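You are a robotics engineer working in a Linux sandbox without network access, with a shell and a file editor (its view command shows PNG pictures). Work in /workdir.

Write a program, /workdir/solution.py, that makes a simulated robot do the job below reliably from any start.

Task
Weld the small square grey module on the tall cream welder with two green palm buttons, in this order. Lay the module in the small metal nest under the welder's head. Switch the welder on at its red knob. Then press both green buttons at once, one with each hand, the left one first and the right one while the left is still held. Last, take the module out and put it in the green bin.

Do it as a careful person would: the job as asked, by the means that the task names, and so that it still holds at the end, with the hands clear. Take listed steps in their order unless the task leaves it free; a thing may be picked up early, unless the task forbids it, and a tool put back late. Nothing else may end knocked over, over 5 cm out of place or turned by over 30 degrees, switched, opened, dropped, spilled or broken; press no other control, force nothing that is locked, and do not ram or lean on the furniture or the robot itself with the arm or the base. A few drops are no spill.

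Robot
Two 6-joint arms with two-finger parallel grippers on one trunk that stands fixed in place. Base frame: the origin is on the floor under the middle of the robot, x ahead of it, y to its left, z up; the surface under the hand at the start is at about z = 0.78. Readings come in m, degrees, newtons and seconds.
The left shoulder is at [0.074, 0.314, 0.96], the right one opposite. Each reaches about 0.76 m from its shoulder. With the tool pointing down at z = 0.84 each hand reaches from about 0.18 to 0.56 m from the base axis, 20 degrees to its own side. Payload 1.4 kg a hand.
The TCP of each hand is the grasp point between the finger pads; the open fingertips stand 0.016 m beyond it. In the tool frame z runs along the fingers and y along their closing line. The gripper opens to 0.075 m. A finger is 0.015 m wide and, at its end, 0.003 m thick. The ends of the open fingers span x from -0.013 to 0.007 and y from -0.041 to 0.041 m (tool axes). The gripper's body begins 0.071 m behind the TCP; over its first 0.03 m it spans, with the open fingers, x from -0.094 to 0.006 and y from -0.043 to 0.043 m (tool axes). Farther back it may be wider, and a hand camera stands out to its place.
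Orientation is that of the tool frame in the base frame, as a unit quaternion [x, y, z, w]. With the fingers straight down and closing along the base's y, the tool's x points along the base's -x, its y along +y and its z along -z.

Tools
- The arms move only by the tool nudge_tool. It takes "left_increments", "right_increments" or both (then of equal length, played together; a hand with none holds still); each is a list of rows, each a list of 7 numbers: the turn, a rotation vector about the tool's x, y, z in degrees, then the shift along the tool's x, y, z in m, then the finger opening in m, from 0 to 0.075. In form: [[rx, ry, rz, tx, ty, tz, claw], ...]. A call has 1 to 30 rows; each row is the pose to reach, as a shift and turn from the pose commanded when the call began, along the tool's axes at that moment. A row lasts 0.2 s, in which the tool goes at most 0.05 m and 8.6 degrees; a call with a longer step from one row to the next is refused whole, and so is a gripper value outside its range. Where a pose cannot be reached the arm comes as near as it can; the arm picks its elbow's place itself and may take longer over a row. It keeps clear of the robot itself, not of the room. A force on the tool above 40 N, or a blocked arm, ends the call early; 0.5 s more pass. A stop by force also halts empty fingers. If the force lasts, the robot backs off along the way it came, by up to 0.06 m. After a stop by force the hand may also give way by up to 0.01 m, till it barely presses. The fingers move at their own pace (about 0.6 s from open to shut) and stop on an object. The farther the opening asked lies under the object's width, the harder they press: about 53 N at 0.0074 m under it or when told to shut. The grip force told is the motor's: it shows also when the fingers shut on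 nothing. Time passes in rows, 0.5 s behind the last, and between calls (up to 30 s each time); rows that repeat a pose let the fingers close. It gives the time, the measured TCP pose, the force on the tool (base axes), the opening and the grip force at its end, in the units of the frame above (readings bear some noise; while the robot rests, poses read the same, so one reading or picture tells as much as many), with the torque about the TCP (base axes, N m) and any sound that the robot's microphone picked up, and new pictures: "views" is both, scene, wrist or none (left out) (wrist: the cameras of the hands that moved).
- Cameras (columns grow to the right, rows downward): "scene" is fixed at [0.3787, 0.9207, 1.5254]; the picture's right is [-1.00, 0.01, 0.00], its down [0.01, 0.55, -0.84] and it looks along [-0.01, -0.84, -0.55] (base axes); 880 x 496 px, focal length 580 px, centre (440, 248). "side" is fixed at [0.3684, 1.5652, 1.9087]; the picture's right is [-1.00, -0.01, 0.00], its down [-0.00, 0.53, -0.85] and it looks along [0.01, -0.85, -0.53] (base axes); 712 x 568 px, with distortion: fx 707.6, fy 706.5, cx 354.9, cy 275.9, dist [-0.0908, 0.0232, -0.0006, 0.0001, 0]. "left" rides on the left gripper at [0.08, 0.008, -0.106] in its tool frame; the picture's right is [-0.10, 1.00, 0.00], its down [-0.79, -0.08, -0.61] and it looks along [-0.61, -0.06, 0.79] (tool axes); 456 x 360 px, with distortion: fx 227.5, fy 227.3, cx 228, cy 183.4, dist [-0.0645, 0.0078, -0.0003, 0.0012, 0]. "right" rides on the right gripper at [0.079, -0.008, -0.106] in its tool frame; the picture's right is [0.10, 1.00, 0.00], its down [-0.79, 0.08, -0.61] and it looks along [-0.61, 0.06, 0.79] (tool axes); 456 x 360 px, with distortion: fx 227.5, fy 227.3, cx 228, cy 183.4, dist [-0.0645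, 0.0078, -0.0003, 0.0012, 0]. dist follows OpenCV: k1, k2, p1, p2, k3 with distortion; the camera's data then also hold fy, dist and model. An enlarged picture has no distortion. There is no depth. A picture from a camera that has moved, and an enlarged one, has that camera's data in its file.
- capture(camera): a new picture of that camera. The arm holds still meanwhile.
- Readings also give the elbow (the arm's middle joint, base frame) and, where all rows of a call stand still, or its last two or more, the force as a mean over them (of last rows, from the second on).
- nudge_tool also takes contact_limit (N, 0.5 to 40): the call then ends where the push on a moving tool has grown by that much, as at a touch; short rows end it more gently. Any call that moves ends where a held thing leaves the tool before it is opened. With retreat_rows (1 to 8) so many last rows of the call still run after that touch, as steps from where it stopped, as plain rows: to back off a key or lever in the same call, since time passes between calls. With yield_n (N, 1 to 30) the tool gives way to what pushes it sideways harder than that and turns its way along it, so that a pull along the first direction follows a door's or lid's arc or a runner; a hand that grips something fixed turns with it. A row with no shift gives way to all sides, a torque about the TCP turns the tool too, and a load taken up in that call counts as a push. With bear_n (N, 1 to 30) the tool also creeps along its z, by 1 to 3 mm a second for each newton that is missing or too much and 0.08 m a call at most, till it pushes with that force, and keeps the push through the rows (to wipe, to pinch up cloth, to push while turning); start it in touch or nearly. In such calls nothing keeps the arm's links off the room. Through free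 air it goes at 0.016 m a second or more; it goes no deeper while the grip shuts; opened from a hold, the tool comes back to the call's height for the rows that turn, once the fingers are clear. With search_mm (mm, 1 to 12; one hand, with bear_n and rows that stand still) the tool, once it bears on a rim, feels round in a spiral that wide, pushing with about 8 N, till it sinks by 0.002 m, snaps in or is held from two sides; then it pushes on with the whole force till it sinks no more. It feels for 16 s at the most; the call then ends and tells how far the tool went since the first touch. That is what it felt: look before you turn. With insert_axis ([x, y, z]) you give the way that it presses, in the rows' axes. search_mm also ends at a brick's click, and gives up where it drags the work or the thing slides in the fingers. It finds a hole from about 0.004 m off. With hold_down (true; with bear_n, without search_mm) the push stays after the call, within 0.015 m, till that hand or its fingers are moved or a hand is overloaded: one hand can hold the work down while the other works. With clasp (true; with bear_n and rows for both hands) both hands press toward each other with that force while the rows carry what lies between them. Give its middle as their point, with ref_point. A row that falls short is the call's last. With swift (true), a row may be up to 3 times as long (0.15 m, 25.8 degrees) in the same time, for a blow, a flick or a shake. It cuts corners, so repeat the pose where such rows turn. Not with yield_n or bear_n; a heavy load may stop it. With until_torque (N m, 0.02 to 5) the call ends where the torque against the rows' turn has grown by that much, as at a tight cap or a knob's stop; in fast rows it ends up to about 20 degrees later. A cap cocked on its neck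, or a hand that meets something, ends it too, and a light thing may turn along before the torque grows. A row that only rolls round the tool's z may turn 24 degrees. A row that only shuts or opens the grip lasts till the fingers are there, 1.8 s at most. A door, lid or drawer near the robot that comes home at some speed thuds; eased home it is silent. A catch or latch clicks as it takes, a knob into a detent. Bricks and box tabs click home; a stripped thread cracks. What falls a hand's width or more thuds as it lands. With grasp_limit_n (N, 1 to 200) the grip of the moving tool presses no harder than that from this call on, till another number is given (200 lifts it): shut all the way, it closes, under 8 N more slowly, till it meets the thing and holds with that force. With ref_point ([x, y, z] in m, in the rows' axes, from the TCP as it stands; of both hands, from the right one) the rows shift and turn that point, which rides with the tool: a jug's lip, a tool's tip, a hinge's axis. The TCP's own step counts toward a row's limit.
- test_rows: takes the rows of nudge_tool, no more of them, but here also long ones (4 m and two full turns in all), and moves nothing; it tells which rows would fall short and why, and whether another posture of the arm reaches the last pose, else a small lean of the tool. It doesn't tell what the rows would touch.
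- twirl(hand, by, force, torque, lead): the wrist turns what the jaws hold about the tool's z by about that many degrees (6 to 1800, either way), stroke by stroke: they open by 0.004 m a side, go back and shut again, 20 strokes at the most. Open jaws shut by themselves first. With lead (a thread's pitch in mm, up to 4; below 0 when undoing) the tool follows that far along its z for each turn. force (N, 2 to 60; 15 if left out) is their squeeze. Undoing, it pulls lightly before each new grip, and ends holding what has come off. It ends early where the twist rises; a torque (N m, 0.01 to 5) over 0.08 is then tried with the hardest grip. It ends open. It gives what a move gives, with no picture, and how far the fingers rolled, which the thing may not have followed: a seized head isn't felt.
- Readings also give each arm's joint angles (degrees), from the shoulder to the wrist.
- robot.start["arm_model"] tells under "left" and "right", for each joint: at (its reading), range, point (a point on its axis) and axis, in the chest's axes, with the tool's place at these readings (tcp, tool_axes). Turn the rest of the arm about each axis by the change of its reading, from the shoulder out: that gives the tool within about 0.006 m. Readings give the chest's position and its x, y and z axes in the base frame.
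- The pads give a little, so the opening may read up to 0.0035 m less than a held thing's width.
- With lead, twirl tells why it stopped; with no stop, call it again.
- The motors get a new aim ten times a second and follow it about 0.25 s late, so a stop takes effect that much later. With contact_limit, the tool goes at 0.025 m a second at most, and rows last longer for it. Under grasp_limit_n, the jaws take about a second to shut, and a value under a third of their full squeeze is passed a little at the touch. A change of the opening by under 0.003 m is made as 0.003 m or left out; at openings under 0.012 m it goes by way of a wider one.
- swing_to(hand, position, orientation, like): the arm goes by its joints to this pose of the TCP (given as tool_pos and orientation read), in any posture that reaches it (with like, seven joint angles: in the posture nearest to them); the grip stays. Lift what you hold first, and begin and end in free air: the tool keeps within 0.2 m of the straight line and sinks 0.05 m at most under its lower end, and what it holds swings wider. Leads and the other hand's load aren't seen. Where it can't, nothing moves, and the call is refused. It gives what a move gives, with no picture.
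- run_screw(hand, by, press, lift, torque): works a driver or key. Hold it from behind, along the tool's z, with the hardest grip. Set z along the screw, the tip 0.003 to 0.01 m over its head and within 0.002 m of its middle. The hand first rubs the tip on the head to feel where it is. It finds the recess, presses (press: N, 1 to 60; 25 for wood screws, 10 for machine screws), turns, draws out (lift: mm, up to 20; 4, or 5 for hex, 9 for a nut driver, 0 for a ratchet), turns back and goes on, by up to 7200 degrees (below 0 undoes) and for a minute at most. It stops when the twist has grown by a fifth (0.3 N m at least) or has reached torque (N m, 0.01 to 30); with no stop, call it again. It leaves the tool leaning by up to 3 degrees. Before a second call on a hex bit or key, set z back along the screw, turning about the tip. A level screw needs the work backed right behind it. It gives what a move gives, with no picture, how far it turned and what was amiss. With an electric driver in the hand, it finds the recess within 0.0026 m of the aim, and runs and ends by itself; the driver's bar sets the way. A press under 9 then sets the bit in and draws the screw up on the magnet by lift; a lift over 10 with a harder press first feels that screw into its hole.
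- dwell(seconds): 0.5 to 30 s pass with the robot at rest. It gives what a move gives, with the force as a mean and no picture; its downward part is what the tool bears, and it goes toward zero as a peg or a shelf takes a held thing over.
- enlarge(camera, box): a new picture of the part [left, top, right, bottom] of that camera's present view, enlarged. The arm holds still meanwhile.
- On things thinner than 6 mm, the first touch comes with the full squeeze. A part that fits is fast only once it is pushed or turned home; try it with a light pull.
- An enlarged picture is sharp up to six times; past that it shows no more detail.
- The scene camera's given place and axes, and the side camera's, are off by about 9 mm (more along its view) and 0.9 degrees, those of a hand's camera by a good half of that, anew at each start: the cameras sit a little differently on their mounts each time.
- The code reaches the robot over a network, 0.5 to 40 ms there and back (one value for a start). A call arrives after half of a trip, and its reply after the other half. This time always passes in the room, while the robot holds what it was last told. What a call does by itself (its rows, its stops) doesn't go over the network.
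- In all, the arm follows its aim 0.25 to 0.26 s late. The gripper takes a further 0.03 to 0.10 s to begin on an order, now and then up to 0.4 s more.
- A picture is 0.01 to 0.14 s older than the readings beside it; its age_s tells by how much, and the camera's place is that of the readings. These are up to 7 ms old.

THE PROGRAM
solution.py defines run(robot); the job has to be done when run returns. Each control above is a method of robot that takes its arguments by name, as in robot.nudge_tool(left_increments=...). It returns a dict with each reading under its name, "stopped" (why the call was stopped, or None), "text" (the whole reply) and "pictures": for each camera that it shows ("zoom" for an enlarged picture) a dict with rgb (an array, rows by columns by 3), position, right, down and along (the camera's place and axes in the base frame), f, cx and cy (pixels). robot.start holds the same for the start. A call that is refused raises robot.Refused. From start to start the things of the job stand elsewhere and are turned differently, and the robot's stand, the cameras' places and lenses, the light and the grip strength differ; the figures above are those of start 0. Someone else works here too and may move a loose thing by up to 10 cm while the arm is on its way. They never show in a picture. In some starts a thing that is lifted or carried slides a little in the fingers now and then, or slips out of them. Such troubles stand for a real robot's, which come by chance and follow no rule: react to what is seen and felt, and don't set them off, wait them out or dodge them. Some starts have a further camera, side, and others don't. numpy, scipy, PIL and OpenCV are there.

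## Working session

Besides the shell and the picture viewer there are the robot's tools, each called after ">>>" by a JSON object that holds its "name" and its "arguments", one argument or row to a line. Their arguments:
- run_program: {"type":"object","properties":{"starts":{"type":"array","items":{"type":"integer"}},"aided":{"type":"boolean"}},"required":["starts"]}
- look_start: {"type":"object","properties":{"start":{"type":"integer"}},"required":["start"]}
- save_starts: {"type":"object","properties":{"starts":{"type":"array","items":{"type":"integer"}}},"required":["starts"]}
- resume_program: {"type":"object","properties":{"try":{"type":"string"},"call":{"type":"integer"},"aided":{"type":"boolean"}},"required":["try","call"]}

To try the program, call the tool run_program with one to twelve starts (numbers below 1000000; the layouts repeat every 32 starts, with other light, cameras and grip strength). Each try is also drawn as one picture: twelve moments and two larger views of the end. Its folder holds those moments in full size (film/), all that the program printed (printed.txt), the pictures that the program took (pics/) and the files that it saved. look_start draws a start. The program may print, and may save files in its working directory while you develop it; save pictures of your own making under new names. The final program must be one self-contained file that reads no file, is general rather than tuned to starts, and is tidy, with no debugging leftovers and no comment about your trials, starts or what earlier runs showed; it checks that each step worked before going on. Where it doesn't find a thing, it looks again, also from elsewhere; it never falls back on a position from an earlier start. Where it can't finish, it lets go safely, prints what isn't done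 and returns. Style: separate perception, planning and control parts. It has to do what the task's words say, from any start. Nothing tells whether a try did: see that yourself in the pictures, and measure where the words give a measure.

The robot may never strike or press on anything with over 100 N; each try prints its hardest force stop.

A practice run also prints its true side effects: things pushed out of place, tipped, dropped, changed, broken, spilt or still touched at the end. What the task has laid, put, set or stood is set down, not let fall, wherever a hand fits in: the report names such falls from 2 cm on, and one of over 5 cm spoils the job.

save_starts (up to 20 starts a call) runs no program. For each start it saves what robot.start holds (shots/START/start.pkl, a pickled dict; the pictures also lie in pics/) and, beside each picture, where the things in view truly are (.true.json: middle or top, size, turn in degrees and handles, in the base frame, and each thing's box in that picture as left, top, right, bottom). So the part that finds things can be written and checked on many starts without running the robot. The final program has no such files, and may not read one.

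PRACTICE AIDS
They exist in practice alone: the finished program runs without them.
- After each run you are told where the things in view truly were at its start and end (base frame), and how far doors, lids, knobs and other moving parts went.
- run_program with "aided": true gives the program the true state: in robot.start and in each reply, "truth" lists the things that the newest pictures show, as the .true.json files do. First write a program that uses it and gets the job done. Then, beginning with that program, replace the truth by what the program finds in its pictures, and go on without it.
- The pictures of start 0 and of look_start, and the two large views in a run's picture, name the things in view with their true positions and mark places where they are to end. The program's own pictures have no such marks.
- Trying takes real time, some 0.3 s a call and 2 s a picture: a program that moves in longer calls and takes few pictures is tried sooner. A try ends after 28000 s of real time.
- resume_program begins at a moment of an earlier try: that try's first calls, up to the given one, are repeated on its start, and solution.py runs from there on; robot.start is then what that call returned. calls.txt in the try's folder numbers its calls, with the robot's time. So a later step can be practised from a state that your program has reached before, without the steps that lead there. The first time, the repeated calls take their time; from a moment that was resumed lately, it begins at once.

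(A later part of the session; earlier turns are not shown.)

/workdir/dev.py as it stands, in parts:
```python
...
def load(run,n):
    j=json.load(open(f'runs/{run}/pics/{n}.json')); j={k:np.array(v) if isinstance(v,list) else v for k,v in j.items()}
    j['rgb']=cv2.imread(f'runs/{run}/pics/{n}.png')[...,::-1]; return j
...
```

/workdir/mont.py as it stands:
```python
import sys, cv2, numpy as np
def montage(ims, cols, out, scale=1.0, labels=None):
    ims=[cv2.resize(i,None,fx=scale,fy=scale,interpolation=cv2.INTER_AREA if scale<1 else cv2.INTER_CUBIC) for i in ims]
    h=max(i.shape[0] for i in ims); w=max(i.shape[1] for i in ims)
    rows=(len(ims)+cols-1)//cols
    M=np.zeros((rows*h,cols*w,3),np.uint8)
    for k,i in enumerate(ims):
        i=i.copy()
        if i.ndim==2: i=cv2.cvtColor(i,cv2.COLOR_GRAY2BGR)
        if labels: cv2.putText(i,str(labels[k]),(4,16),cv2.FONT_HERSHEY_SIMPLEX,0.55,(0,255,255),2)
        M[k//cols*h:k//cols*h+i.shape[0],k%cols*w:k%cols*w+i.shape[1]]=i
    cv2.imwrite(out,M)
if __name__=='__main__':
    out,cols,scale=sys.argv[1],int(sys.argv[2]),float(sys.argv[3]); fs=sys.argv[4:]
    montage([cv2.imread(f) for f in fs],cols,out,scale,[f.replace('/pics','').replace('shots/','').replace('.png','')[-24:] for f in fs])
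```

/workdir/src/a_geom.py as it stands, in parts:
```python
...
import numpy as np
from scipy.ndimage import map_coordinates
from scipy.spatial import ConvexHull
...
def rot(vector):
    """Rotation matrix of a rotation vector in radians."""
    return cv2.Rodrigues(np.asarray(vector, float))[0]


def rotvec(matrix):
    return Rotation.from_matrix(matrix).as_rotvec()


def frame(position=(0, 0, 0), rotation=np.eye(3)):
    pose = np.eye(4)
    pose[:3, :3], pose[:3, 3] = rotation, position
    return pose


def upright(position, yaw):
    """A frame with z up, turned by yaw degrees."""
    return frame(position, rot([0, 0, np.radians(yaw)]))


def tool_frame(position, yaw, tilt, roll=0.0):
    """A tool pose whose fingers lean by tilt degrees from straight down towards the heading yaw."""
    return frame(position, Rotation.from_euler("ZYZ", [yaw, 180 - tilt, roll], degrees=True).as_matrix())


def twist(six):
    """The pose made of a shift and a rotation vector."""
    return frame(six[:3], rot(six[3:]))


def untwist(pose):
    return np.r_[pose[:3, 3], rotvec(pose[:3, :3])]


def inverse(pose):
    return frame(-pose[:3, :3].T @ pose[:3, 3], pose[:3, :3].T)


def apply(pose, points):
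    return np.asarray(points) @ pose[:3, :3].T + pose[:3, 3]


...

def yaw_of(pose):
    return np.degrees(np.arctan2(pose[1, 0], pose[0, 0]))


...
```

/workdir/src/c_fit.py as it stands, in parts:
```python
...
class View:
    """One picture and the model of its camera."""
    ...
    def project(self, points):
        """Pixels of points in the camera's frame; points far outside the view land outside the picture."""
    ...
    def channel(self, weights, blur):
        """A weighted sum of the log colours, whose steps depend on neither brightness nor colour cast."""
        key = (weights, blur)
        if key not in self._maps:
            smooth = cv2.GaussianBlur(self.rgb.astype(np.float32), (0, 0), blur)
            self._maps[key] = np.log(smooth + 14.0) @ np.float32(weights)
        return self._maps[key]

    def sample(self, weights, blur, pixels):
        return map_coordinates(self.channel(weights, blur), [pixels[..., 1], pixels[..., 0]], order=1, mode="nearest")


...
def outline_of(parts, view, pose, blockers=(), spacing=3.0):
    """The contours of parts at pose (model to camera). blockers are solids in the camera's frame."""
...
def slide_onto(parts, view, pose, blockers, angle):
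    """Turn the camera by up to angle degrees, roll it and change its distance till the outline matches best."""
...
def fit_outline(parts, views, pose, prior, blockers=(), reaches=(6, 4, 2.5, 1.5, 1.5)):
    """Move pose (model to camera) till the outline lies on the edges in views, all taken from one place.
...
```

```bash
cd /workdir && python3 - <<'EOF'
p='/workdir/src/a_geom.py'; s=open(p).read()
s=s.replace('''def yaw_of(pose):''','''def gap_between(first, second):
    """How far apart two poses are: (metres, degrees)."""
    step = untwist(inverse(first) @ second)
    return np.linalg.norm(step[:3]), np.degrees(np.linalg.norm(step[3:]))


def in_steps(corners, metres, degrees):
    """The poses after the first on straight lines through corners, at most so far apart."""
    poses = []
    for first, second in zip(corners, corners[1:]):
        count = max(1, int(np.ceil(max(np.divide(gap_between(first, second), (metres, degrees))))))
        step = untwist(inverse(first) @ second)
        poses += [first @ twist(step * (k + 1) / count) for k in range(count)]
    return poses


def yaw_of(pose):''')
open(p,'w').write(s)
EOF
cat > src/e_kin.py <<'EOF'


# ---------------------------------------------------------------- planning: what the arms can reach

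LIMIT_MARGIN = np.radians(4)
ELBOW, STRAIGHT_ELBOW, LEAST_ELBOW = 2, np.radians(15), np.radians(28)


class Kinematics:
    """An arm's joints, from the robot's own model of them. The methods take stacks of poses or of angles."""

    def __init__(self, model, chest):
        self.used = [index for index, axis in enumerate(model["axis"]) if np.any(axis)]
        self.rest = np.radians(model["at"])[self.used]
        self.low, self.high = np.radians(model["range"])[self.used].T
        self.low[ELBOW] = STRAIGHT_ELBOW
        self.points = apply(chest, np.array(model["point"])[self.used])
        axes = np.array(model["axis"])[self.used] @ chest[:3, :3].T
        self.axes = axes / np.linalg.norm(axes, axis=1, keepdims=True)
        self.tool = chest @ frame(model["tcp"], Rotation.from_matrix(np.transpose(model["tool_axes"])).as_matrix())

    def forward(self, joints):
        """The tool's positions, rotations and Jacobians."""
        turn, shift, axes, origins = np.tile(np.eye(3), (len(joints), 1, 1)), np.zeros((len(joints), 3)), [], []
        for point, axis, angle in zip(self.points, self.axes, (joints - self.rest).T):
            axes.append(turn @ axis)
            origins.append(turn @ point + shift)
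            turn = turn @ Rotation.from_rotvec(np.outer(angle, axis)).as_matrix()
            shift = origins[-1] - turn @ point
        position = turn @ self.tool[:3, 3] + shift
        columns = [np.c_[np.cross(axis, position - origin), axis] for axis, origin in zip(axes, origins)]
        return position, turn @ self.tool[:3, :3], np.stack(columns, -1)

    def solve(self, poses):
        """The joint angles that come nearest to the poses, and by how much they miss."""
        poses = np.asarray(poses)
        joints = np.tile(self.rest, (len(poses), 1))
        scale = np.repeat([1.0, 0.2], 3)
        for _ in range(30):
            position, rotation, jacobian = self.forward(joints)
            miss = np.c_[poses[:, :3, 3] - position, rotvec(poses[:, :3, :3] @ rotation.transpose(0, 2, 1))] * scale
            if np.abs(miss).max() < 1e-5:
                break
            slope = jacobian.transpose(0, 2, 1) * scale
            step = np.linalg.solve(slope @ slope.transpose(0, 2, 1) + 5e-5 * np.eye(6), slope @ miss[..., None])[..., 0]
            step /= np.maximum(1, np.abs(step).max(axis=1, keepdims=True) / 0.35)
            joints = np.clip(joints + step, self.low, self.high)
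        return joints, np.linalg.norm(miss, axis=1)

    def slack(self, poses):
        """For each pose the angle that the tightest joint has to spare; below zero if it is out of reach."""
        joints, miss = self.solve(poses)
        spare = np.minimum(joints - self.low, self.high - joints).min(axis=1) - LIMIT_MARGIN
        return np.where(miss < 0.001, np.minimum(spare, joints[:, ELBOW] - LEAST_ELBOW), -1.0)


class Calibration:
    """How a hand's true pose differs from its reading: a shift in the base frame and a turn in the tool's.

    The difference changes with the posture, so it is blended from the nearest places where it was seen.
    """

    def __init__(self):
        self.samples = []

    @staticmethod
    def _distance(first, second):
        return np.linalg.norm(first[:3, 3] - second[:3, 3]) + 0.1 * np.linalg.norm(first[:3, :3] - second[:3, :3])

    def add(self, read, true):
        self.samples = [sample for sample in self.samples if self._distance(sample[0], true) > 0.06]
        self.samples.append((true, np.r_[true[:3, 3] - read[:3, 3], rotvec(read[:3, :3].T @ true[:3, :3])]))

    def _error(self, pose):
        if not self.samples:
            return np.zeros(6)
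        weights = [(self._distance(place, pose) + 0.02) ** -4 for place, _ in self.samples]
        return np.average([error for _, error in self.samples], axis=0, weights=weights)

    def doubt(self, pose):
        """The standard deviations of the true pose, in metres and radians."""
        if not self.samples:
            return np.repeat([0.02, np.radians(4)], 3)
        far = min(1.0, min(self._distance(place, pose) for place, _ in self.samples) / 0.25)
        return np.repeat([0.002 + 0.002 * far, np.radians(0.5 + 0.7 * far)], 3)

    def true(self, read):
        pose = read
        for _ in range(3):
            error = self._error(pose)
            pose = frame(read[:3, 3] + error[:3], read[:3, :3] @ rot(error[3:]))
        return pose

    def read(self, true):
        error = self._error(true)
        return frame(true[:3, 3] - error[:3], true[:3, :3] @ rot(-error[3:]))
EOF
cat > src/g_hand.py <<'EOF'


# ---------------------------------------------------------------- control: one hand

JOINT_LAG = np.radians([0.2, 0.55, 0.35, 0.4, 0.22, 0.3])
JOINT_AT_GOAL = np.radians(0.08)
ROW_METRES, ROW_DEGREES, MOST_ROWS = 0.045, 8.0, 30
FAST, SLOW = (0.03, 6.0), (0.01, 3.0)


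class Trouble(Exception):
    """A step that didn't work out; the text says how."""


class Hand:
    """One arm with its gripper and camera. All poses given and returned are true ones, not readings."""

    def __init__(self, robot, side):
        self.robot, self.side = robot, side
        start = robot.start
        chest = frame(start["chest position"], np.transpose(start["chest axes"]))
        self.arm = Kinematics(start["arm_model"][side], chest)
        self.calibration = Calibration()
        self.note(start)
        self.aim, self.opening = self.read, WIDE_OPEN
        self.mount = inverse(self.read) @ View(start["pictures"][side]).pose
        self.grip = None

    def note(self, reply):
        self.read = frame(reply[f"{self.side}_tool_pos"],
                          Rotation.from_quat(reply[f"{self.side}_orientation"]).as_matrix())
        self.width = reply[f"{self.side}_grip_width"]
        self.force = np.array(reply[f"{self.side}_wrist_force"])

    @property
    def pose(self):
        return self.calibration.true(self.read)

    def aims_for(self, poses, keep_lead=False):
        """Commands that lead each joint by as much as its friction holds it back."""
        reads = [self.calibration.read(pose) for pose in poses]
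        joints, _ = self.arm.solve([self.aim, self.read, *reads])
        lead, passed, aims = joints[0] - joints[1], joints[1], []
        for read, angles, jacobian in zip(reads, joints[2:], self.arm.forward(joints[2:])[2]):
            way = np.sign(angles - passed)
            moves = np.abs(angles - passed) > JOINT_AT_GOAL
            wanted = np.maximum(JOINT_LAG, way * lead) if keep_lead else JOINT_LAG
            lead = np.clip(np.where(moves, way * wanted, lead), -3 * JOINT_LAG, 3 * JOINT_LAG)
            passed = np.where(moves, angles, passed)
            ahead = jacobian @ lead
            aims.append(frame(read[:3, 3] + ahead[:3], rot(ahead[3:]) @ read[:3, :3]))
        return aims

    def rows(self, aims):
        steps = [untwist(inverse(self.aim) @ aim) for aim in aims]
        return [[*np.degrees(step[3:]).tolist(), *step[:3].tolist(), self.opening] for step in steps]

    def play(self, aims, **options):
        """Send the aims; returns the last reply, which is the one of a stop if there was any."""
        aims = in_steps([self.aim, *aims], ROW_METRES, ROW_DEGREES)
        for first in range(0, len(aims), MOST_ROWS):
            batch = aims[first:first + MOST_ROWS]
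            reply = self.robot.nudge_tool(**{f"{self.side}_increments": self.rows(batch)}, **options)
            self.note(reply)
            self.aim = self.read if reply["stopped"] else batch[-1]
            if reply["stopped"]:
                break
        return reply

    def move(self, corners, pace=FAST, **options):
        return self.play(self.aims_for(in_steps([self.pose, *corners], *pace)), **options)

    def settle(self, pose, metres=0.0012, degrees=0.6):
        """Correct the command till the readings say that the hand is at pose."""
        for _ in range(5):
            gap = gap_between(self.pose, pose)
            if gap[0] < metres and gap[1] < degrees:
                break
            self.play(self.aims_for([pose], keep_lead=True))

    def set_opening(self, opening, **options):
        self.opening = float(opening)
        return self.play([self.aim] * 3, **options)
EOF
cat > exp.py <<'EOF'

def run(robot):
    np.set_printoptions(precision=1, suppress=True, linewidth=200)
    T={t['name']:t for t in robot.start['truth']} if isinstance(robot.start['truth'],list) else robot.start['truth']
    n=np.array(T['ultrasonic welder nest']['top'])
    H=Hand(robot,'left')
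    def go(tag,p,pace=FAST):
        r=H.move([p],pace); e=[]
        for k in range(5):
            e.append(((H.pose[:3,3]-p[:3,3])*1e3).round(1).tolist()+[round(gap_between(H.pose,p)[1],1)])
            if gap_between(H.pose,p)[0]<.0012 and gap_between(H.pose,p)[1]<.6: break
            H.play(H.aims_for([p],True))
        j,_=H.arm.solve([H.aim,H.read])
        print(tag,e,'lag',np.degrees(j[0]-j[1]).round(2).tolist(),r['stopped'],H.force)
    go('a',tool_frame(n+[-.25,.25,.15],0,20))
    go('b',tool_frame(n+[-.2,.1,.2],-20,38))
    go('c',tool_frame(n+[-.2,0,.08],0,62))
    go('d',tool_frame(n+[-.11,0,.045],0,62))
    go('e',tool_frame(n+[-.035,0,.045],0,62),SLOW)
    go('f',tool_frame(n+[-.035,0,.035],0,62),SLOW)
    go('g',tool_frame(n+[-.035,.004,.035],0,62),SLOW)
    go('h',tool_frame(n+[-.039,.004,.04],0,62),SLOW)
    go('i',tool_frame(n+[-.16,0,.045],0,62),SLOW)
    go('j',tool_frame(n+[-.135,-.06,0.03],-20,30))
    go('k',tool_frame(n+[-.135,-.06,-0.005],-20,30),SLOW)
    for lim in (6,10):
        r=H.move([tool_frame(n+[-.135,-.06,-0.055],-20,30)],(.005,2),contact_limit=lim); print(lim,r['stopped'],(H.pose[:3,3]-n)*1e3,H.force,r['text'][:400])
        r=robot.dwell(seconds=1); H.note(r); print((H.pose[:3,3]-n)*1e3,H.force)
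        go('k',tool_frame(n+[-.135,-.06,-0.005],-20,30),SLOW)
        go('j',tool_frame(n+[-.135,-.06,0.03],-20,30))
        go('k',tool_frame(n+[-.135,-.06,-0.005],-20,30),SLOW)
EOF
cat src/*.py exp.py > solution.py; python3 -c "import solution"
```

```text
(no output)
```

>>> {"name": "run_program", "arguments": {
  "starts": [6,24],
  "aided": true
}}

```text
start 6: the program ran to its end; ended at 64 s after 65 calls; force stops 0; side effects: none; picture: runs/009_start6/film.png
truly, at the start (base frame, m): switch module middle [0.535, 0.188, 0.79], turned 62.0 degrees; ultrasonic welder nest top [0.69, 0.1, 0.825], turned -90.0 degrees; ultrasonic welder power switch middle [0.639, 0.1, 1.07], turned to -0.0 degrees (shut 0.0, open 90.0); ultrasonic welder left palm button middle [0.64, 0.215, 0.822], slid to -0.0 (shut 0.0, open 0.004); ultrasonic welder right palm button middle [0.64, -0.015, 0.822], slid to -0.0 (shut 0.0, open 0.004); parts bin middle [0.589, -0.207, 0.81], turned 17.0 degrees; insulating tape middle [0.59, 0.373, 0.789], turned 0.0 degrees; ultrasonic welder tool middle [0.69, 0.1, 0.91], slid to -0.0 (shut 0.0, open 0.012); ultrasonic welder ram middle [0.69, 0.1, 1.008], slid to -0.0 (shut 0.0, open 0.06); cross screwdriver middle [0.65, -0.63, 0.795], turned 15.0 degrees
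truly, at the end (base frame, m): switch module middle [0.535, 0.188, 0.79], turned 62.0 degrees; ultrasonic welder nest top [0.69, 0.1, 0.825], turned -90.0 degrees; ultrasonic welder power switch middle [0.639, 0.1, 1.07], turned to -0.0 degrees (shut 0.0, open 90.0); ultrasonic welder left palm button middle [0.64, 0.215, 0.822], slid to -0.0 (shut 0.0, open 0.004); ultrasonic welder right palm button middle [0.64, -0.015, 0.822], slid to -0.0 (shut 0.0, open 0.004); parts bin middle [0.589, -0.207, 0.81], turned 17.0 degrees; ultrasonic welder tool middle [0.69, 0.1, 0.91], slid to -0.0 (shut 0.0, open 0.012); ultrasonic welder ram middle [0.69, 0.1, 1.008], slid to -0.0 (shut 0.0, open 0.06); insulating tape middle [0.59, 0.373, 0.789], turned 0.0 degrees; cross screwdriver middle [0.65, -0.63, 0.795], turned 15.0 degrees
truly, parts that move: ultrasonic welder power switch turns from 0 (shut) to 90 (open) degrees: -0 at the start, -0 to -0 on the way, -0 at the end; ultrasonic welder left palm button slides from 0 (shut) to 4 (open) mm: -0 at the start, -0 to -0 on the way, -0 at the end; ultrasonic welder right palm button slides from 0 (shut) to 4 (open) mm: -0 at the start, -0 to -0 on the way, -0 at the end; ultrasonic welder tool slides from 0 (shut) to 12 (open) mm: -0 at the start, -0 to -0 on the way, -0 at the end; ultrasonic welder ram slides from 0 (shut) to 60 (open) mm: -0 at the start, -0 to -0 on the way, -0 at the end
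 7 (left hand): the force on the tool changed by as much as was asked; the commanded pose now lies on the row's line, as far along as the tool got [-136.3  -60.9  -26.7] [-1.6  0.7 -0.4] t: 37.2
left_tool_pos: [0.5537, 0.0391, 0.7983]
left_orientation: [0.168, 0.952, -0.044, 0.254]
left_wrist_force: [-1.6, 0.7, -0.4]
left_torque: [-0.04, -0.04, -0.01]
left_grip_width: 0.075
left_grasp_force: 0.1
left_joint angles: [28.5, 55.8, 0.0, 66.4, 28.2, 94.3, 7.4]
left_elbow: [0.2691, 0.1859, 1.1081]
right_tool_pos: [0.3937, -0.2994, 0.8847]
right_orientation: [-0.001, 1.0, 0.004, -0.007]
r
[-137.7  -60.1  -26.2] [-2.8  2.5  0. ]
k [[-3.0, 2.0, -5.4, np.float64(1.4)], [-0.7, -0.7, 1.6, np.float64(0.4)], [1.4, -2.1, 1.4, np.float64(0.6)], [-1.3, 2.3, -0.4, np.float64(0.6)], [-0.9, -0.2, 0.6, np.float64(0.4)]] lag [0.1, 0.6, 0.17, -1.21, 0.47, -0.39] None [-6.4  2.3  0.2]
j [[-3.3, 2.3, -5.9, np.float64(1.3)], [1.4, -2.3, 7.2, np.float64(0.6)], [2.2, -1.6, 2.9, np.float64(0.8)], [-4.7, 2.2, -4.2, np.float64(1.5)], [-2.3, -0.0, -2.6, np.float64(0.6)]] lag [0.12, -0.86, 0.31, -1.08, 0.62, 0.18] None [-2.9 -0.1 -1.6]
k [[-1.2, -0.8, 4.1, np.float64(0.5)], [-0.7, 0.9, 0.5, np.float64(0.5)], [-1.5, -0.7, -0.5, np.float64(0.4)], [-1.2, 2.0, -2.8, np.float64(0.4)], [-3.7, 0.5, -0.6, np.float64(0.9)]] lag [-0.1, -0.47, 0.26, -1.01, 0.42, 0.16] None [ 2.4 -1.1 -1.2]
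10 stopped in row 11 (left hand): the force on the tool changed by as much as was asked; the commanded pose now lies on the row's line, as far along as the tool got [-135.7  -60.4  -27.2] [ 0.5 -0.9  1.4] t: 55.5
left_tool_pos: [0.5543, 0.0396, 0.7978]
left_orientation: [0.166, 0.951, -0.04, 0.256]
left_wrist_force: [0.5, -0.9, 1.4]
left_torque: [0.06, 0.08, -0.03]
left_grip_width: 0.075
left_grasp_force: 0.1
left_joint angles: [28.6, 55.9, 0.0, 66.4, 28.0, 94.9, 7.5]
left_elbow: [0.2689, 0.1859, 1.1081]
right_tool_pos: [0.3937, -0.2994, 0.8847]
right_orientation: [-0.001, 1.0, 0.004, -0.007]
right
[-135.7  -60.5  -27.1] [ 0.4 -1.1 -0.1]
k [[-2.2, 0.9, -6.3, np.float64(0.5)], [0.8, -0.7, 1.6, np.float64(0.7)], [-0.1, -0.5, -1.2, np.float64(0.4)], [-0.8, -0.0, -1.4, np.float64(0.2)], [0.2, 0.3, 0.4, np.float64(0.5)]] lag [0.37, 0.57, -0.66, 0.59, 0.35, -0.35] None [-8.   4.   0.4]
j [[-2.2, 0.1, -8.2, np.float64(0.8)], [0.6, -0.1, 0.7, np.float64(0.3)]] lag [0.35, -1.1, -0.65, 0.82, 0.94, 0.23] None [ 0.9 -0.1 -2. ]
k [[0.1, -0.9, -0.1, np.float64(0.4)]] lag [0.21, 0.65, 0.07, 0.01, 0.49, 0.1] None [ 0.7 -0.6  1.8]

start 24: the program ran to its end; ended at 67 s after 67 calls; force stops 0; side effects: none; picture: runs/009_start24/film.png
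truly, at the start (base frame, m): switch module middle [0.563, 0.25, 0.79], turned -71.0 degrees; ultrasonic welder nest top [0.64, 0.05, 0.825], turned -90.0 degrees; ultrasonic welder power switch middle [0.589, 0.05, 1.07], turned to -0.0 degrees (shut 0.0, open 90.0); ultrasonic welder left palm button middle [0.59, 0.165, 0.822], slid to -0.0 (shut 0.0, open 0.004); ultrasonic welder right palm button middle [0.59, -0.065, 0.822], slid to -0.0 (shut 0.0, open 0.004); parts bin middle [0.643, -0.219, 0.81], turned 25.0 degrees; insulating tape middle [0.54, 0.459, 0.789], turned 0.0 degrees; ultrasonic welder tool middle [0.64, 0.05, 0.91], slid to -0.0 (shut 0.0, open 0.012); ultrasonic welder ram middle [0.64, 0.05, 1.008], slid to -0.0 (shut 0.0, open 0.06); cross screwdriver middle [0.6, -0.68, 0.795], turned 15.0 degrees
truly, at the end (base frame, m): switch module middle [0.563, 0.25, 0.79], turned -71.0 degrees; ultrasonic welder nest top [0.64, 0.05, 0.825], turned -90.0 degrees; ultrasonic welder power switch middle [0.589, 0.05, 1.07], turned to -0.0 degrees (shut 0.0, open 90.0); ultrasonic welder left palm button middle [0.59, 0.165, 0.822], slid to -0.0 (shut 0.0, open 0.004); ultrasonic welder right palm button middle [0.59, -0.065, 0.822], slid to -0.0 (shut 0.0, open 0.004); parts bin middle [0.643, -0.219, 0.81], turned 25.0 degrees; ultrasonic welder tool middle [0.64, 0.05, 0.91], slid to -0.0 (shut 0.0, open 0.012); ultrasonic welder ram middle [0.64, 0.05, 1.008], slid to -0.0 (shut 0.0, open 0.06); cross screwdriver middle [0.6, -0.68, 0.795], turned 15.0 degrees
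truly, parts that move: ultrasonic welder power switch turns from 0 (shut) to 90 (open) degrees: -0 at the start, -0 to -0 on the way, -0 at the end; ultrasonic welder left palm button slides from 0 (shut) to 4 (open) mm: -0 at the start, -0 to -0 on the way, -0 at the end; ultrasonic welder right palm button slides from 0 (shut) to 4 (open) mm: -0 at the start, -0 to -0 on the way, -0 at the end; ultrasonic welder tool slides from 0 (shut) to 12 (open) mm: -0 at the start, -0 to -0 on the way, -0 at the end; ultrasonic welder ram slides from 0 (shut) to 60 (open) mm: -0 at the start, -0 to -0 on the way, -0 at the end
s far along as the tool got [-135.8  -60.4  -27. ] [-0.2 -0.4  0.2] t: 37.0
left_tool_pos: [0.5042, -0.0104, 0.798]
left_orientation: [0.168, 0.951, -0.045, 0.257]
left_wrist_force: [-0.2, -0.4, 0.2]
left_torque: [0.02, -0.02, -0.02]
left_grip_width: 0.075
left_grasp_force: 0.1
left_joint angles: [36.3, 52.0, 0.0, 73.6, 25.2, 98.1, 14.1]
left_elbow: [0.244, 0.165, 1.1219]
right_tool_pos: [0.3983, -0.2997, 0.8844]
right_orientation: [-0.006, 1.0, -0.003, 0.003]
rig
[-135.8  -60.4  -27.1] [ 0.2 -0.1  0. ]
k [[-1.7, 2.0, -8.4, np.float64(0.8)], [1.6, -0.1, 2.3, np.float64(0.1)], [1.0, -2.3, 2.9, np.float64(0.8)], [-0.3, -0.5, 1.2, np.float64(0.3)], [-0.8, -0.1, -0.8, np.float64(0.1)]] lag [0.08, 0.72, -0.55, 0.41, 0.31, -0.33] None [-3.8  2.4  0. ]
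j [[-3.2, 2.6, -7.5, np.float64(1.2)], [2.7, -0.4, 1.7, np.float64(0.6)], [-1.9, 0.8, -1.8, np.float64(0.4)], [0.2, -1.0, 0.6, np.float64(0.1)]] lag [0.08, -0.95, -0.09, -0.53, -0.13, 0.21] None [-6.2  5.4 -2.6]
k [[0.6, -0.5, 1.3, np.float64(0.3)], [-1.9, 0.7, -1.0, np.float64(0.5)], [-0.4, -0.3, -1.3, np.float64(0.1)], [-0.2, 0.2, -1.3, np.float64(0.3)], [-0.5, 0.2, -1.4, np.float64(0.2)]] lag [-0.05, 0.52, -0.69, 0.33, 0.02, -0.39] None [-3.9  2.3 -0.4]
10 stopped in row 10 (left hand): the force on the tool changed by as much as was asked; the commanded pose now lies on the row's line, as far along as the tool got [-134.6  -59.8  -27.5] [ 1.3 -1.2  0.3] t: 53.8
left_tool_pos: [0.5054, -0.0098, 0.7975]
left_orientation: [0.17, 0.951, -0.04, 0.256]
left_wrist_force: [1.3, -1.2, 0.3]
left_torque: [0.03, 0.06, 0.01]
left_grip_width: 0.075
left_grasp_force: 0.2
left_joint angles: [36.4, 52.5, 0.0, 72.8, 25.9, 98.6, 13.9]
left_elbow: [0.2449, 0.164, 1.1211]
right_tool_pos: [0.3983, -0.2997, 0.8845]
right_orientation: [-0.006, 1.0, -0.003, 0.003]
right_
[-134.6  -59.8  -27.5] [-0.1  0.1  0.7]
k [[-0.5, 0.5, -6.1, np.float64(0.7)], [2.7, -1.0, 3.1, np.float64(0.7)], [-3.2, 0.8, -2.1, np.float64(0.7)], [1.8, -1.1, -0.3, np.float64(0.4)], [-0.2, -0.2, -2.0, np.float64(0.2)]] lag [0.25, -0.87, -0.47, 0.42, 0.74, -0.37] None [ 2.5 -1.6 -1.5]
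j [[-0.8, -0.0, -4.8, np.float64(0.5)], [0.3, 0.1, -0.6, np.float64(0.2)]] lag [0.2, -1.31, -0.02, 0.19, 0.5, -0.29] None [ 1.3 -1.5 -2.1]
k [[0.6, -1.6, -0.5, np.float64(0.3)], [1.6, -0.5, -0.2, np.float64(0.4)], [-1.2, -0.6, -1.5, np.float64(0.4)], [-0.5, 2.1, -3.4, np.float64(0.2)], [-0.8, 0.4, -1.4, np.float64(0.4)]] lag [-0.04, -0.53, -0.3, 0.05, 0.1, -0.24] None [-0.2  0.  -1.5]
```

```bash
cd /workdir && for s in 6 24; do head -12 runs/009_start$s/printed.txt | sed 's/np.float64(\([0-9.]*\))/\1/g' | cut -c1-260; done
```

```text
a [[-0.7, 0.0, -3.4, 0.4], [1.6, -0.1, 1.2, 0.2], [1.6, 0.2, -0.4, 0.4], [-0.9, 0.1, -0.8, 0.4], [-1.5, -0.7, -0.4, 0.3]] lag [-0.06, 0.45, -0.49, -0.28, -0.3, -0.26] None [-6.9 -1.9 -3.4]
b [[-0.7, -0.7, -0.3, 0.1]] lag [0.04, 0.73, -0.66, -0.21, -0.38, -0.42] None [-5.7  1.5 -2.2]
c [[-0.3, -0.6, 0.2, 0.2]] lag [0.09, 0.55, 0.57, -0.83, 0.13, 0.31] None [0.5 0.2 1.5]
d [[-0.6, 0.8, -1.0, 0.6], [-0.7, 1.1, -1.3, 0.6], [0.6, -0.2, 0.6, 0.4]] lag [-0.12, 0.47, 0.51, -0.79, -0.34, -0.12] None [ 0.2 -0.3  1.1]
e [[-0.3, 1.1, 0.6, 0.1], [0.3, 0.4, 1.0, 0.4]] lag [-0.08, 0.85, -0.59, 0.44, -0.31, 0.0] None [ 0.  -0.6  0.3]
f [[1.2, -0.6, 2.2, 0.2], [0.1, 0.1, -0.7, 0.2]] lag [-0.01, 0.54, 0.59, -0.39, -0.03, -0.21] None [-5.5  2.1  1.7]
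g [[-0.5, 0.7, -3.3, 0.3], [-0.2, 1.0, -2.6, 0.2], [-0.6, -0.6, -1.6, 0.3], [0.8, 0.4, 1.5, 0.5], [-0.6, -0.6, 0.0, 0.2]] lag [0.09, 0.57, -0.25, 0.08, 0.06, 0.24] None [-5.5  1.7  0.6]
h [[-0.6, -0.0, -6.1, 0.4], [0.5, 0.7, 2.5, 0.3], [-0.8, -0.4, 0.5, 0.2]] lag [0.18, 0.74, -0.65, 0.35, 0.02, 0.3] None [-6.8  3.4  1.8]
i [[-0.8, 0.8, -2.1, 0.4], [-0.5, 0.7, -1.2, 0.3], [-0.7, -0.8, -0.6, 0.2], [2.1, 1.1, 1.3, 0.3], [-1.0, 0.0, -1.2, 0.2]] lag [0.18, -0.78, -0.3, 0.01, 0.08, -0.22] None [-3.   1.4 -0.9]
j [[-0.7, 1.0, 0.9, 0.3], [1.6, -0.5, 0.6, 0.4], [0.5, -0.2, -2.3, 0.5], [-0.7, 0.1, -1.8, 0.3], [-0.6, -0.4, -0.6, 0.3]] lag [0.08, -0.99, -0.1, -0.02, 0.1, 0.13] None [-0.2  1.8 -1.8]
k [[0.8, 1.7, 1.3, 0.2], [0.6, 0.5, 0.9, 0.2]] lag [0.23, 0.76, 0.45, -0.62, -0.28, 0.51] None [ 4.9 -2.8  1.3]
6 stopped in row 7 (left hand): the force on the tool changed by as much as was asked; the commanded pose now lies on the row's line, as far along as the tool got [-136.3  -60.9  -26.7] [-1.6  0.7 -0.4] t: 37.2
a [[0.9, 0.6, 0.5, 0.3]] lag [-0.09, -0.48, 0.35, -0.18, 0.24, 0.29] None [ 4.1  0.5 -0.4]
b [[-1.4, -0.2, -1.3, 0.6], [0.6, -0.5, -0.5, 0.1]] lag [0.19, 0.39, -0.43, -0.5, 0.59, 0.25] None [-3.4  2.2 -1.8]
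c [[-1.2, -1.4, -0.1, 0.4], [0.3, -0.4, 0.1, 0.2]] lag [-0.19, 0.6, 0.4, -0.54, 0.48, 0.12] None [-0.1 -0.9  1.5]
d [[-0.9, 3.5, 0.5, 0.2], [1.1, -0.7, -0.6, 0.2], [0.1, -0.4, -0.9, 0.1]] lag [0.23, -0.69, 0.31, -0.16, 0.37, -0.34] None [ 4.2 -3.1 -2.5]
e [[-0.5, 0.2, 0.6, 0.4]] lag [-0.29, 0.7, -0.68, 0.77, -0.58, -0.4] None [-4.7  2.9  0.5]
f [[1.1, -0.2, 2.4, 0.4], [0.6, -0.9, -0.1, 0.0]] lag [-0.3, 0.42, 1.01, -0.75, -0.64, -0.51] None [ 1.  -0.9  1. ]
g [[-2.1, 1.0, -6.7, 0.7], [-1.3, 0.3, -1.2, 0.2], [-0.5, -0.2, 0.6, 0.0]] lag [-0.34, -0.75, -0.83, 0.43, -0.37, -0.21] None [ 0.1 -0.2 -4. ]
h [[0.4, -1.3, -1.1, 0.3], [-0.9, -0.4, -2.0, 0.3], [0.1, 1.2, -1.1, 0.2], [-1.3, -0.8, -1.1, 0.1], [0.0, -0.2, 0.2, 0.3]] lag [-0.26, -0.83, -1.03, 1.31, -0.4, -0.34] None [ 1.9 -0.8 -2.6]
i [[-0.2, 0.7, -2.4, 0.4], [-1.8, 0.8, -2.1, 0.6], [0.1, 1.0, 0.0, 0.2]] lag [-0.12, -0.72, -0.68, -0.12, -0.24, -0.03] None [ 0.  -0.4 -2.8]
j [[0.3, 2.1, 0.6, 0.3], [0.1, -2.6, 0.2, 0.4], [1.6, 0.1, -0.5, 0.3], [-2.4, 0.9, -3.7, 0.5], [-1.7, 2.5, -2.8, 0.7]] lag [0.16, -0.73, -0.91, -0.07, 0.13, 0.25] None [ 0.  0. -2.]
k [[-0.1, -0.9, 1.5, 0.3], [-1.1, 1.3, -1.7, 0.5], [1.0, -0.4, -0.8, 0.3], [-1.3, 1.5, -3.0, 0.4], [-1.7, 1.2, -1.6, 0.3]] lag [-0.05, 0.52, -0.93, 0.41, 0.26, -0.28] None [-5.2  3.1  0.6]
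6 stopped in row 8 (left hand): the force on the tool changed by as much as was asked; the commanded pose now lies on the row's line, as far along as the tool got [-135.8  -60.4  -27. ] [-0.2 -0.4  0.2] t: 37.0
```

```bash
cd /workdir && cat > exp.py <<'EOF'

def run(robot):
    import pickle
    np.set_printoptions(precision=1, suppress=True, linewidth=200)
    T={t['name']:t for t in robot.start['truth']} if isinstance(robot.start['truth'],list) else robot.start['truth']
    n=np.array(T['ultrasonic welder nest']['top'])
    H=Hand(robot,'left'); rng=np.random.default_rng(0); log=[]
    H.move([tool_frame(n+[-.2,0,.1],0,62)]); H.move([tool_frame(n+[-.09,0,.06],0,62)])
    for k in range(120):
        rows=(1,4,10)[k%3]
        p=tool_frame(n+[-.09,0,.06]+rng.uniform(-.005,.005,3),0,62)
        a=H.aims_for([p]); j0,_=H.arm.solve([H.aim,H.read,p,a[0]])
        st=untwist(inverse(H.aim)@a[0])
        H.play([H.aim@twist(st*(i+1)/rows) for i in range(rows)])
        j1,_=H.arm.solve([H.read]); log.append((rows,np.degrees(j0),np.degrees(j1[0]),H.pose[:3,3]-p[:3,3]))
    pickle.dump(log,open('log.pkl','wb'))
EOF
cat src/*.py exp.py > solution.py; python3 -c "import solution"
```

```text
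(no output)
```

>>> {"name": "run_program", "arguments": {
  "starts": [6],
  "aided": true
}}

```text
start 6: the program ran to its end; ended at 188 s after 122 calls; force stops 0; side effects: none; picture: runs/010_start6/film.png
truly, at the start (base frame, m): switch module middle [0.535, 0.188, 0.79], turned 62.0 degrees; ultrasonic welder nest top [0.69, 0.1, 0.825], turned -90.0 degrees; ultrasonic welder power switch middle [0.639, 0.1, 1.07], turned to -0.0 degrees (shut 0.0, open 90.0); ultrasonic welder left palm button middle [0.64, 0.215, 0.822], slid to -0.0 (shut 0.0, open 0.004); ultrasonic welder right palm button middle [0.64, -0.015, 0.822], slid to -0.0 (shut 0.0, open 0.004); parts bin middle [0.589, -0.207, 0.81], turned 17.0 degrees; insulating tape middle [0.59, 0.373, 0.789], turned 0.0 degrees; ultrasonic welder tool middle [0.69, 0.1, 0.91], slid to -0.0 (shut 0.0, open 0.012); ultrasonic welder ram middle [0.69, 0.1, 1.008], slid to -0.0 (shut 0.0, open 0.06); cross screwdriver middle [0.65, -0.63, 0.795], turned 15.0 degrees
truly, at the end (base frame, m): switch module middle [0.535, 0.188, 0.79], turned 62.0 degrees; ultrasonic welder nest top [0.69, 0.1, 0.825], turned -90.0 degrees; ultrasonic welder power switch middle [0.639, 0.1, 1.07], turned to -0.0 degrees (shut 0.0, open 90.0); ultrasonic welder left palm button middle [0.64, 0.215, 0.822], slid to -0.0 (shut 0.0, open 0.004); ultrasonic welder right palm button middle [0.64, -0.015, 0.822], slid to -0.0 (shut 0.0, open 0.004); parts bin middle [0.589, -0.207, 0.81], turned 17.0 degrees; ultrasonic welder tool middle [0.69, 0.1, 0.91], slid to -0.0 (shut 0.0, open 0.012); ultrasonic welder ram middle [0.69, 0.1, 1.008], slid to -0.0 (shut 0.0, open 0.06); insulating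 tape middle [0.59, 0.373, 0.789], turned 0.0 degrees; cross screwdriver middle [0.65, -0.63, 0.795], turned 15.0 degrees
truly, parts that move: ultrasonic welder power switch turns from 0 (shut) to 90 (open) degrees: -0 at the start, -0 to -0 on the way, -0 at the end; ultrasonic welder left palm button slides from 0 (shut) to 4 (open) mm: -0 at the start, -0 to -0 on the way, -0 at the end; ultrasonic welder right palm button slides from 0 (shut) to 4 (open) mm: -0 at the start, -0 to -0 on the way, -0 at the end; ultrasonic welder tool slides from 0 (shut) to 12 (open) mm: -0 at the start, -0 to -0 on the way, -0 at the end; ultrasonic welder ram slides from 0 (shut) to 60 (open) mm: -0 at the start, -0 to -0 on the way, -0 at the end
```

```bash
cd /workdir && python3 - <<'EOF'
import pickle,numpy as np
np.set_printoptions(precision=2,suppress=True,linewidth=200)
L=pickle.load(open('runs/010_start6/log.pkl','rb'))
for rows in (1,4,10):
    S=[l for l in L if l[0]==rows]
    print(rows,'err mm sd',np.std([l[3] for l in S],0)*1e3,'mean',np.mean([l[3] for l in S],0)*1e3)
    d=np.array([l[1][2]-l[1][1] for l in S]); lag=np.array([l[1][3]-l[2] for l in S])
    for j in range(6):
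        print('  J',j+1,'+: %.2f %.2f'%(lag[d[:,j]>.15,j].mean(),lag[d[:,j]>.15,j].std()),' -: %.2f %.2f'%(lag[d[:,j]<-.15,j].mean(),lag[d[:,j]<-.15,j].std()))
import cv2
im=np.full((600,1500,3),255,np.uint8)
for j in range(6):
    ox,oy=250+500*(j%3),150+300*(j//3)
    cv2.line(im,(ox-240,oy),(ox+240,oy),(0,0,0));cv2.line(im,(ox,oy-140),(ox,oy+140),(0,0,0))
    for l in L:
        x=l[1][3][j]-l[1][1][j]; y=l[1][3][j]-l[2][j]
        cv2.circle(im,(int(ox+x*70),int(oy-y*110)),3,{1:(0,0,255),4:(0,160,0),10:(255,0,0)}[l[0]],-1)
cv2.imwrite('tmp/a.png',im)
EOF
```

```text
1 err mm sd [0.77 1.06 2.52] mean [-0.63  0.09 -1.15]
  J 1 +: 0.21 0.06  -: -0.28 0.10
  J 2 +: 0.73 0.13  -: -0.87 0.16
  J 3 +: 0.40 0.12  -: -0.48 0.29
  J 4 +: 0.19 0.50  -: -0.55 0.25
  J 5 +: 0.23 0.17  -: -0.27 0.15
  J 6 +: 0.35 0.11  -: -0.31 0.14
4 err mm sd [0.78 0.83 2.3 ] mean [-0.36  0.15 -1.51]
  J 1 +: 0.20 0.07  -: -0.19 0.08
  J 2 +: 0.75 0.10  -: -0.91 0.15
  J 3 +: 0.51 0.26  -: -0.52 0.18
  J 4 +: 0.31 0.27  -: -0.53 0.38
  J 5 +: 0.22 0.13  -: -0.26 0.17
  J 6 +: 0.34 0.14  -: -0.33 0.15
10 err mm sd [0.82 0.78 2.05] mean [-0.84  0.31 -1.98]
  J 1 +: 0.21 0.06  -: -0.22 0.06
  J 2 +: 0.66 0.08  -: -0.84 0.10
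  J 3 +: 0.37 0.22  -: -0.54 0.22
  J 4 +: 0.46 0.38  -: -0.55 0.24
  J 5 +: 0.32 0.14  -: -0.29 0.11
  J 6 +: 0.36 0.14  -: -0.29 0.20
```

View /workdir/tmp/a.png

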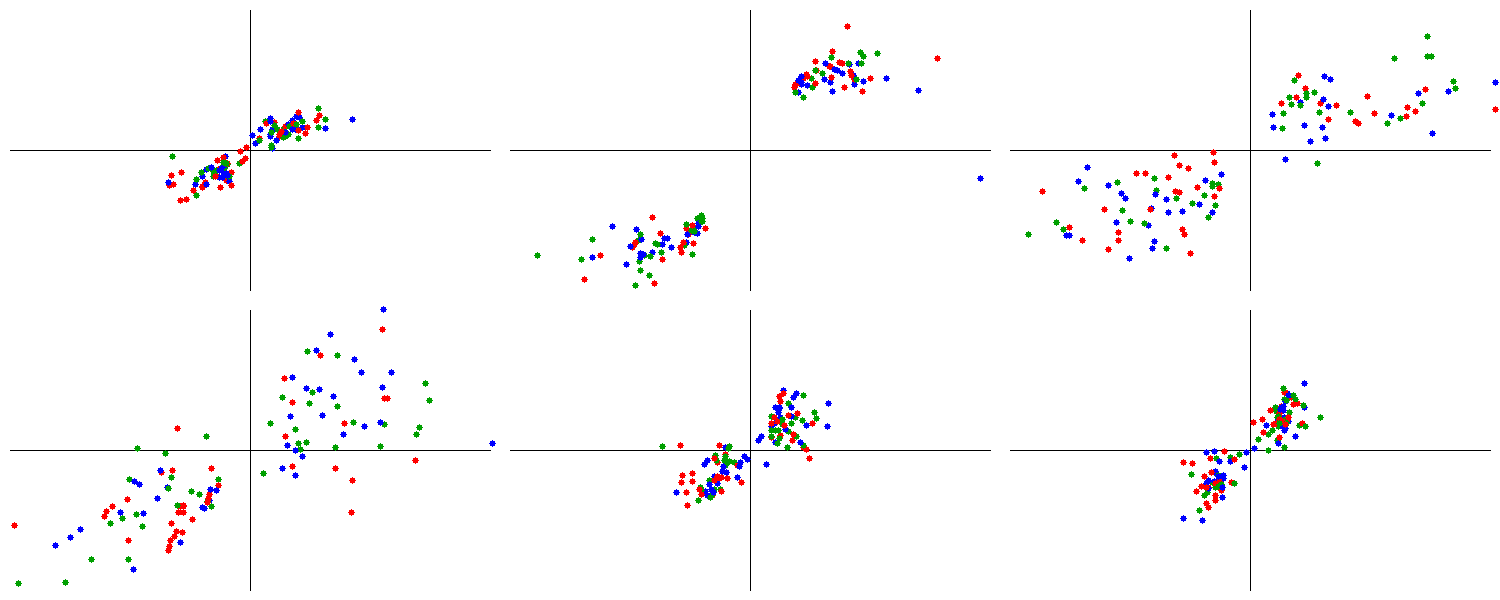

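```bash
cd /workdir && cat > src/d_find.py <<'EOF'


# ---------------------------------------------------------------- perception: finding the things

WORKSPACE = ((0.4, 0.9), (-0.45, 0.45))
TABLE_PATCH = ((-0.26, 0.22), (-0.75, 0.62))
CELL = 0.002


@dataclass
class Sight:
    """What a camera saw from one place: a picture and maybe an enlarged part of it."""
    views: list
    camera: np.ndarray
    blockers: tuple = ()

    def in_camera(self, pose):
        return inverse(self.camera) @ pose


def grid(xs, ys, z, pitch):
    x, y = np.meshgrid(np.arange(*xs, pitch), np.arange(*ys, pitch), indexing="ij")
    return np.stack([x, y, np.full_like(x, z)], -1)


def peaks(score, count, spacing):
    """The places of the highest local maxima."""
    tops = np.argwhere((score == maximum_filter(score, spacing)) & (score > 0))
    chosen = []
    for top in sorted(tops, key=lambda top: -score[tuple(top)]):
        if len(chosen) < count and all(np.abs(top - other).max() > spacing / 2 for other in chosen):
            chosen.append(top)
    return [tuple(top) for top in chosen]


def held_to(guess, sigmas, pivot=np.eye(4)):
    """A prior that keeps a pose near guess, measuring the difference in the model's frame pivot."""
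    back = inverse(guess @ pivot)
    return lambda pose: untwist(back @ pose @ pivot) / sigmas


def fit_near(parts, sight, guess, sigmas, pivot=np.eye(4), search=0.0, blockers=()):
    """Fit parts, believed at guess in the base frame, to a sight; search is the doubt in degrees of view."""
    start = sight.in_camera(guess)
    prior, blockers = held_to(start, sigmas, pivot), (*sight.blockers, *blockers)
    pose = slide_onto(parts, sight.views[0], start, blockers, search) if search else start
    rough = fit_outline(parts, sight.views[:1], pose, prior, blockers, reaches=(6, 4, 2.5))
    fit = fit_outline(parts, sight.views, rough.pose, prior, blockers, reaches=(2.5, 1.5, 1.2))
    return Fit(sight.camera @ fit.pose, fit.support, fit.count)


def spot_welder(sights, doubts):
    """Likely places of the nest, best first, from the two green buttons and the red knob."""
    nests = grid(*WORKSPACE, TABLE_Z + NEST_HEIGHT, 0.005)
    marks = [(BUTTONS["left"] - [0, 0, 0.007], GREEN), (BUTTONS["right"] - [0, 0, 0.007], GREEN),
             (KNOB + [0.013, 0, 0], RED)]
    score = np.zeros(nests.shape[:2])
    for sight, doubt in zip(sights, doubts):
        view, to_camera = sight.views[0], inverse(sight.camera)
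        radius = 0.017 * view.focal[0] / np.linalg.norm(nests.mean(axis=(0, 1)) - sight.camera[:3, 3])
        blobs = {colour: np.clip(view.channel(colour, 0.4 * radius) - view.channel(colour, 1.6 * radius) - 0.03, 0, 0.25)
                 for colour in (GREEN, RED)}
        pixels = [view.project(apply(to_camera, nests + place)) for place, _ in marks]
        reach = np.radians(doubt) * view.focal[0]
        shifts = np.linspace(-reach, reach, 2 * int(reach / (0.7 * radius) + 1) + 1)
        best = np.zeros_like(score)
        for shift in itertools.product(shifts, shifts):
            seen = sum(map_coordinates(blobs[colour], (spots + shift).T[::-1], order=0).T
                       for spots, (_, colour) in zip(pixels, marks))
            best = np.maximum(best, seen * (1 - 0.1 * np.dot(shift, shift) / reach ** 2))
        score += best ** 2
    return [upright(nests[top], 0) for top in peaks(cv2.GaussianBlur(score, (0, 0), 1.5), 3, 17)]
EOF
sed -i 's/^from scipy.ndimage import map_coordinates/from scipy.ndimage import map_coordinates, maximum_filter/' src/a_geom.py
cat > dev.py <<'EOF'
import json, pickle, glob, os, sys, time
for _f in sorted(glob.glob('/workdir/src/*.py')): exec(compile(open(_f).read(),_f,'exec'))
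from mont import montage
np.set_printoptions(precision=4, suppress=True, linewidth=200)
def truth(s):
    T={}
    for f in glob.glob(f'/workdir/shots/{s}/pics/*.true.json'):
        j=json.load(open(f))
        L=j if isinstance(j,list) else j.get('things',j)
        if isinstance(L,dict): T.update(L)
        else: T.update({t['name']:t for t in L})
    return T
def draw(parts,view,pose,blockers=(),s=1,flip=False,gamma=1.0,im=None,col=(255,0,255)):
    if im is None:
        im=cv2.resize((255*(view.rgb[...,::-1]/255.)**gamma).astype(np.uint8),None,fx=s,fy=s,interpolation=cv2.INTER_CUBIC)
    o=outline_of(parts,view,pose,blockers)
    for p in view.project(apply(pose,o.points)):
        cv2.circle(im,tuple(np.round(((p+0.5)*s-0.5)*16).astype(int)),10,col,-1,cv2.LINE_AA,4)
    return im[::-1,::-1].copy() if flip else im
EOF
cat > t1.py <<'EOF'
from dev import *
for s in range(40):
    st=pickle.load(open(f'shots/{s}/start.pkl','rb')); n=np.array(truth(s)['ultrasonic welder nest']['top'])
    S={k:Sight([View(p)],View(p).pose) for k,p in st['pictures'].items()}
    out=[];t=time.time()
    for use in (['scene'],['side'],['scene','side']):
        c=spot_welder([S[k] for k in use],[1.5]*len(use))
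        out.append([int(np.linalg.norm(x[:3,3]-n)*1e3) for x in c])
    print(s,out,round(time.time()-t,1))
EOF
python3 t1.py
```

```text
0 [[11, 338, 525], [9, 250, 465], [11, 255, 520]] 0.5
1 [[7, 345, 225], [10, 479, 495], [4, 466, 225]] 0.4
2 [[9, 446, 244], [14, 325, 215], [11, 244, 406]] 0.4
3 [[42, 289, 285], [19, 246, 249], [14, 284, 250]] 0.5
4 [[10, 239, 235], [21, 469, 329], [5, 235, 325]] 0.4
5 [[18, 250, 215], [14, 215, 450], [4, 245, 450]] 0.4
6 [[11, 229, 149], [11, 235, 225], [11, 229, 220]] 0.4
7 [[11, 120, 406], [5, 230, 365], [7, 230, 360]] 0.4
8 [[11, 381, 143], [14, 304, 514], [4, 325, 518]] 0.3
9 [[19, 502, 318], [15, 234, 385], [15, 501, 234]] 0.3
10 [[35, 191, 255], [5, 229, 410], [15, 229, 410]] 0.5
11 [[22, 216, 536], [0, 200, 230], [15, 210, 220]] 0.4
12 [[15, 425, 220], [28, 317, 220], [18, 291, 425]] 0.4
13 [[4, 388, 225], [15, 205, 375], [5, 210, 374]] 0.3
14 [[28, 371, 385], [18, 286, 389], [24, 371, 295]] 0.4
15 [[26, 285, 453], [4, 260, 230], [11, 265, 453]] 0.4
16 [[15, 268, 251], [10, 220, 235], [7, 220, 225]] 0.5
17 [[15, 437, 326], [14, 225, 220], [15, 432, 326]] 0.4
18 [[15, 129, 422], [20, 225, 455], [11, 225, 338]] 0.4
19 [[15, 220, 387], [7, 183, 405], [10, 176, 393]] 0.5
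20 [[18, 241, 205], [14, 215, 370], [11, 215, 365]] 0.4
21 [[7, 235, 235], [20, 180, 367], [10, 220, 240]] 0.4
22 [[33, 470, 299], [20, 505, 327], [18, 485, 305]] 0.5
23 [[11, 345, 230], [22, 581, 205], [5, 581, 345]] 0.5
24 [[15, 229, 450], [11, 120, 361], [11, 225, 475]] 0.4
25 [[25, 150, 315], [9, 250, 187], [11, 250, 225]] 0.4
26 [[18, 429, 275], [44, 396, 276], [15, 406, 275]] 0.5
27 [[14, 261, 240], [20, 297, 436], [11, 266, 450]] 0.5
28 [[9, 235, 215], [15, 410, 255], [7, 235, 375]] 0.4
29 [[24, 291, 509], [15, 367, 215], [21, 365, 215]] 0.5
30 [[7, 220, 481], [7, 295, 442], [4, 260, 460]] 0.5
31 [[34, 270, 303], [11, 500, 255], [26, 495, 266]] 0.4
32 [[20, 305, 485], [30, 217, 255], [25, 230, 460]] 0.6
33 [[7, 141, 230], [0, 504, 500], [4, 503, 215]] 0.3
34 [[18, 216, 435], [0, 280, 235], [11, 216, 399]] 0.4
35 [[20, 305, 205], [10, 210, 434], [15, 300, 210]] 0.4
36 [[15, 250, 435], [7, 225, 120], [7, 239, 390]] 0.3
37 [[15, 130, 240], [30, 340, 220], [11, 342, 235]] 0.5
38 [[19, 250, 240], [9, 229, 351], [14, 229, 341]] 0.4
39 [[5, 166, 230], [7, 177, 210], [5, 166, 235]] 0.4
```

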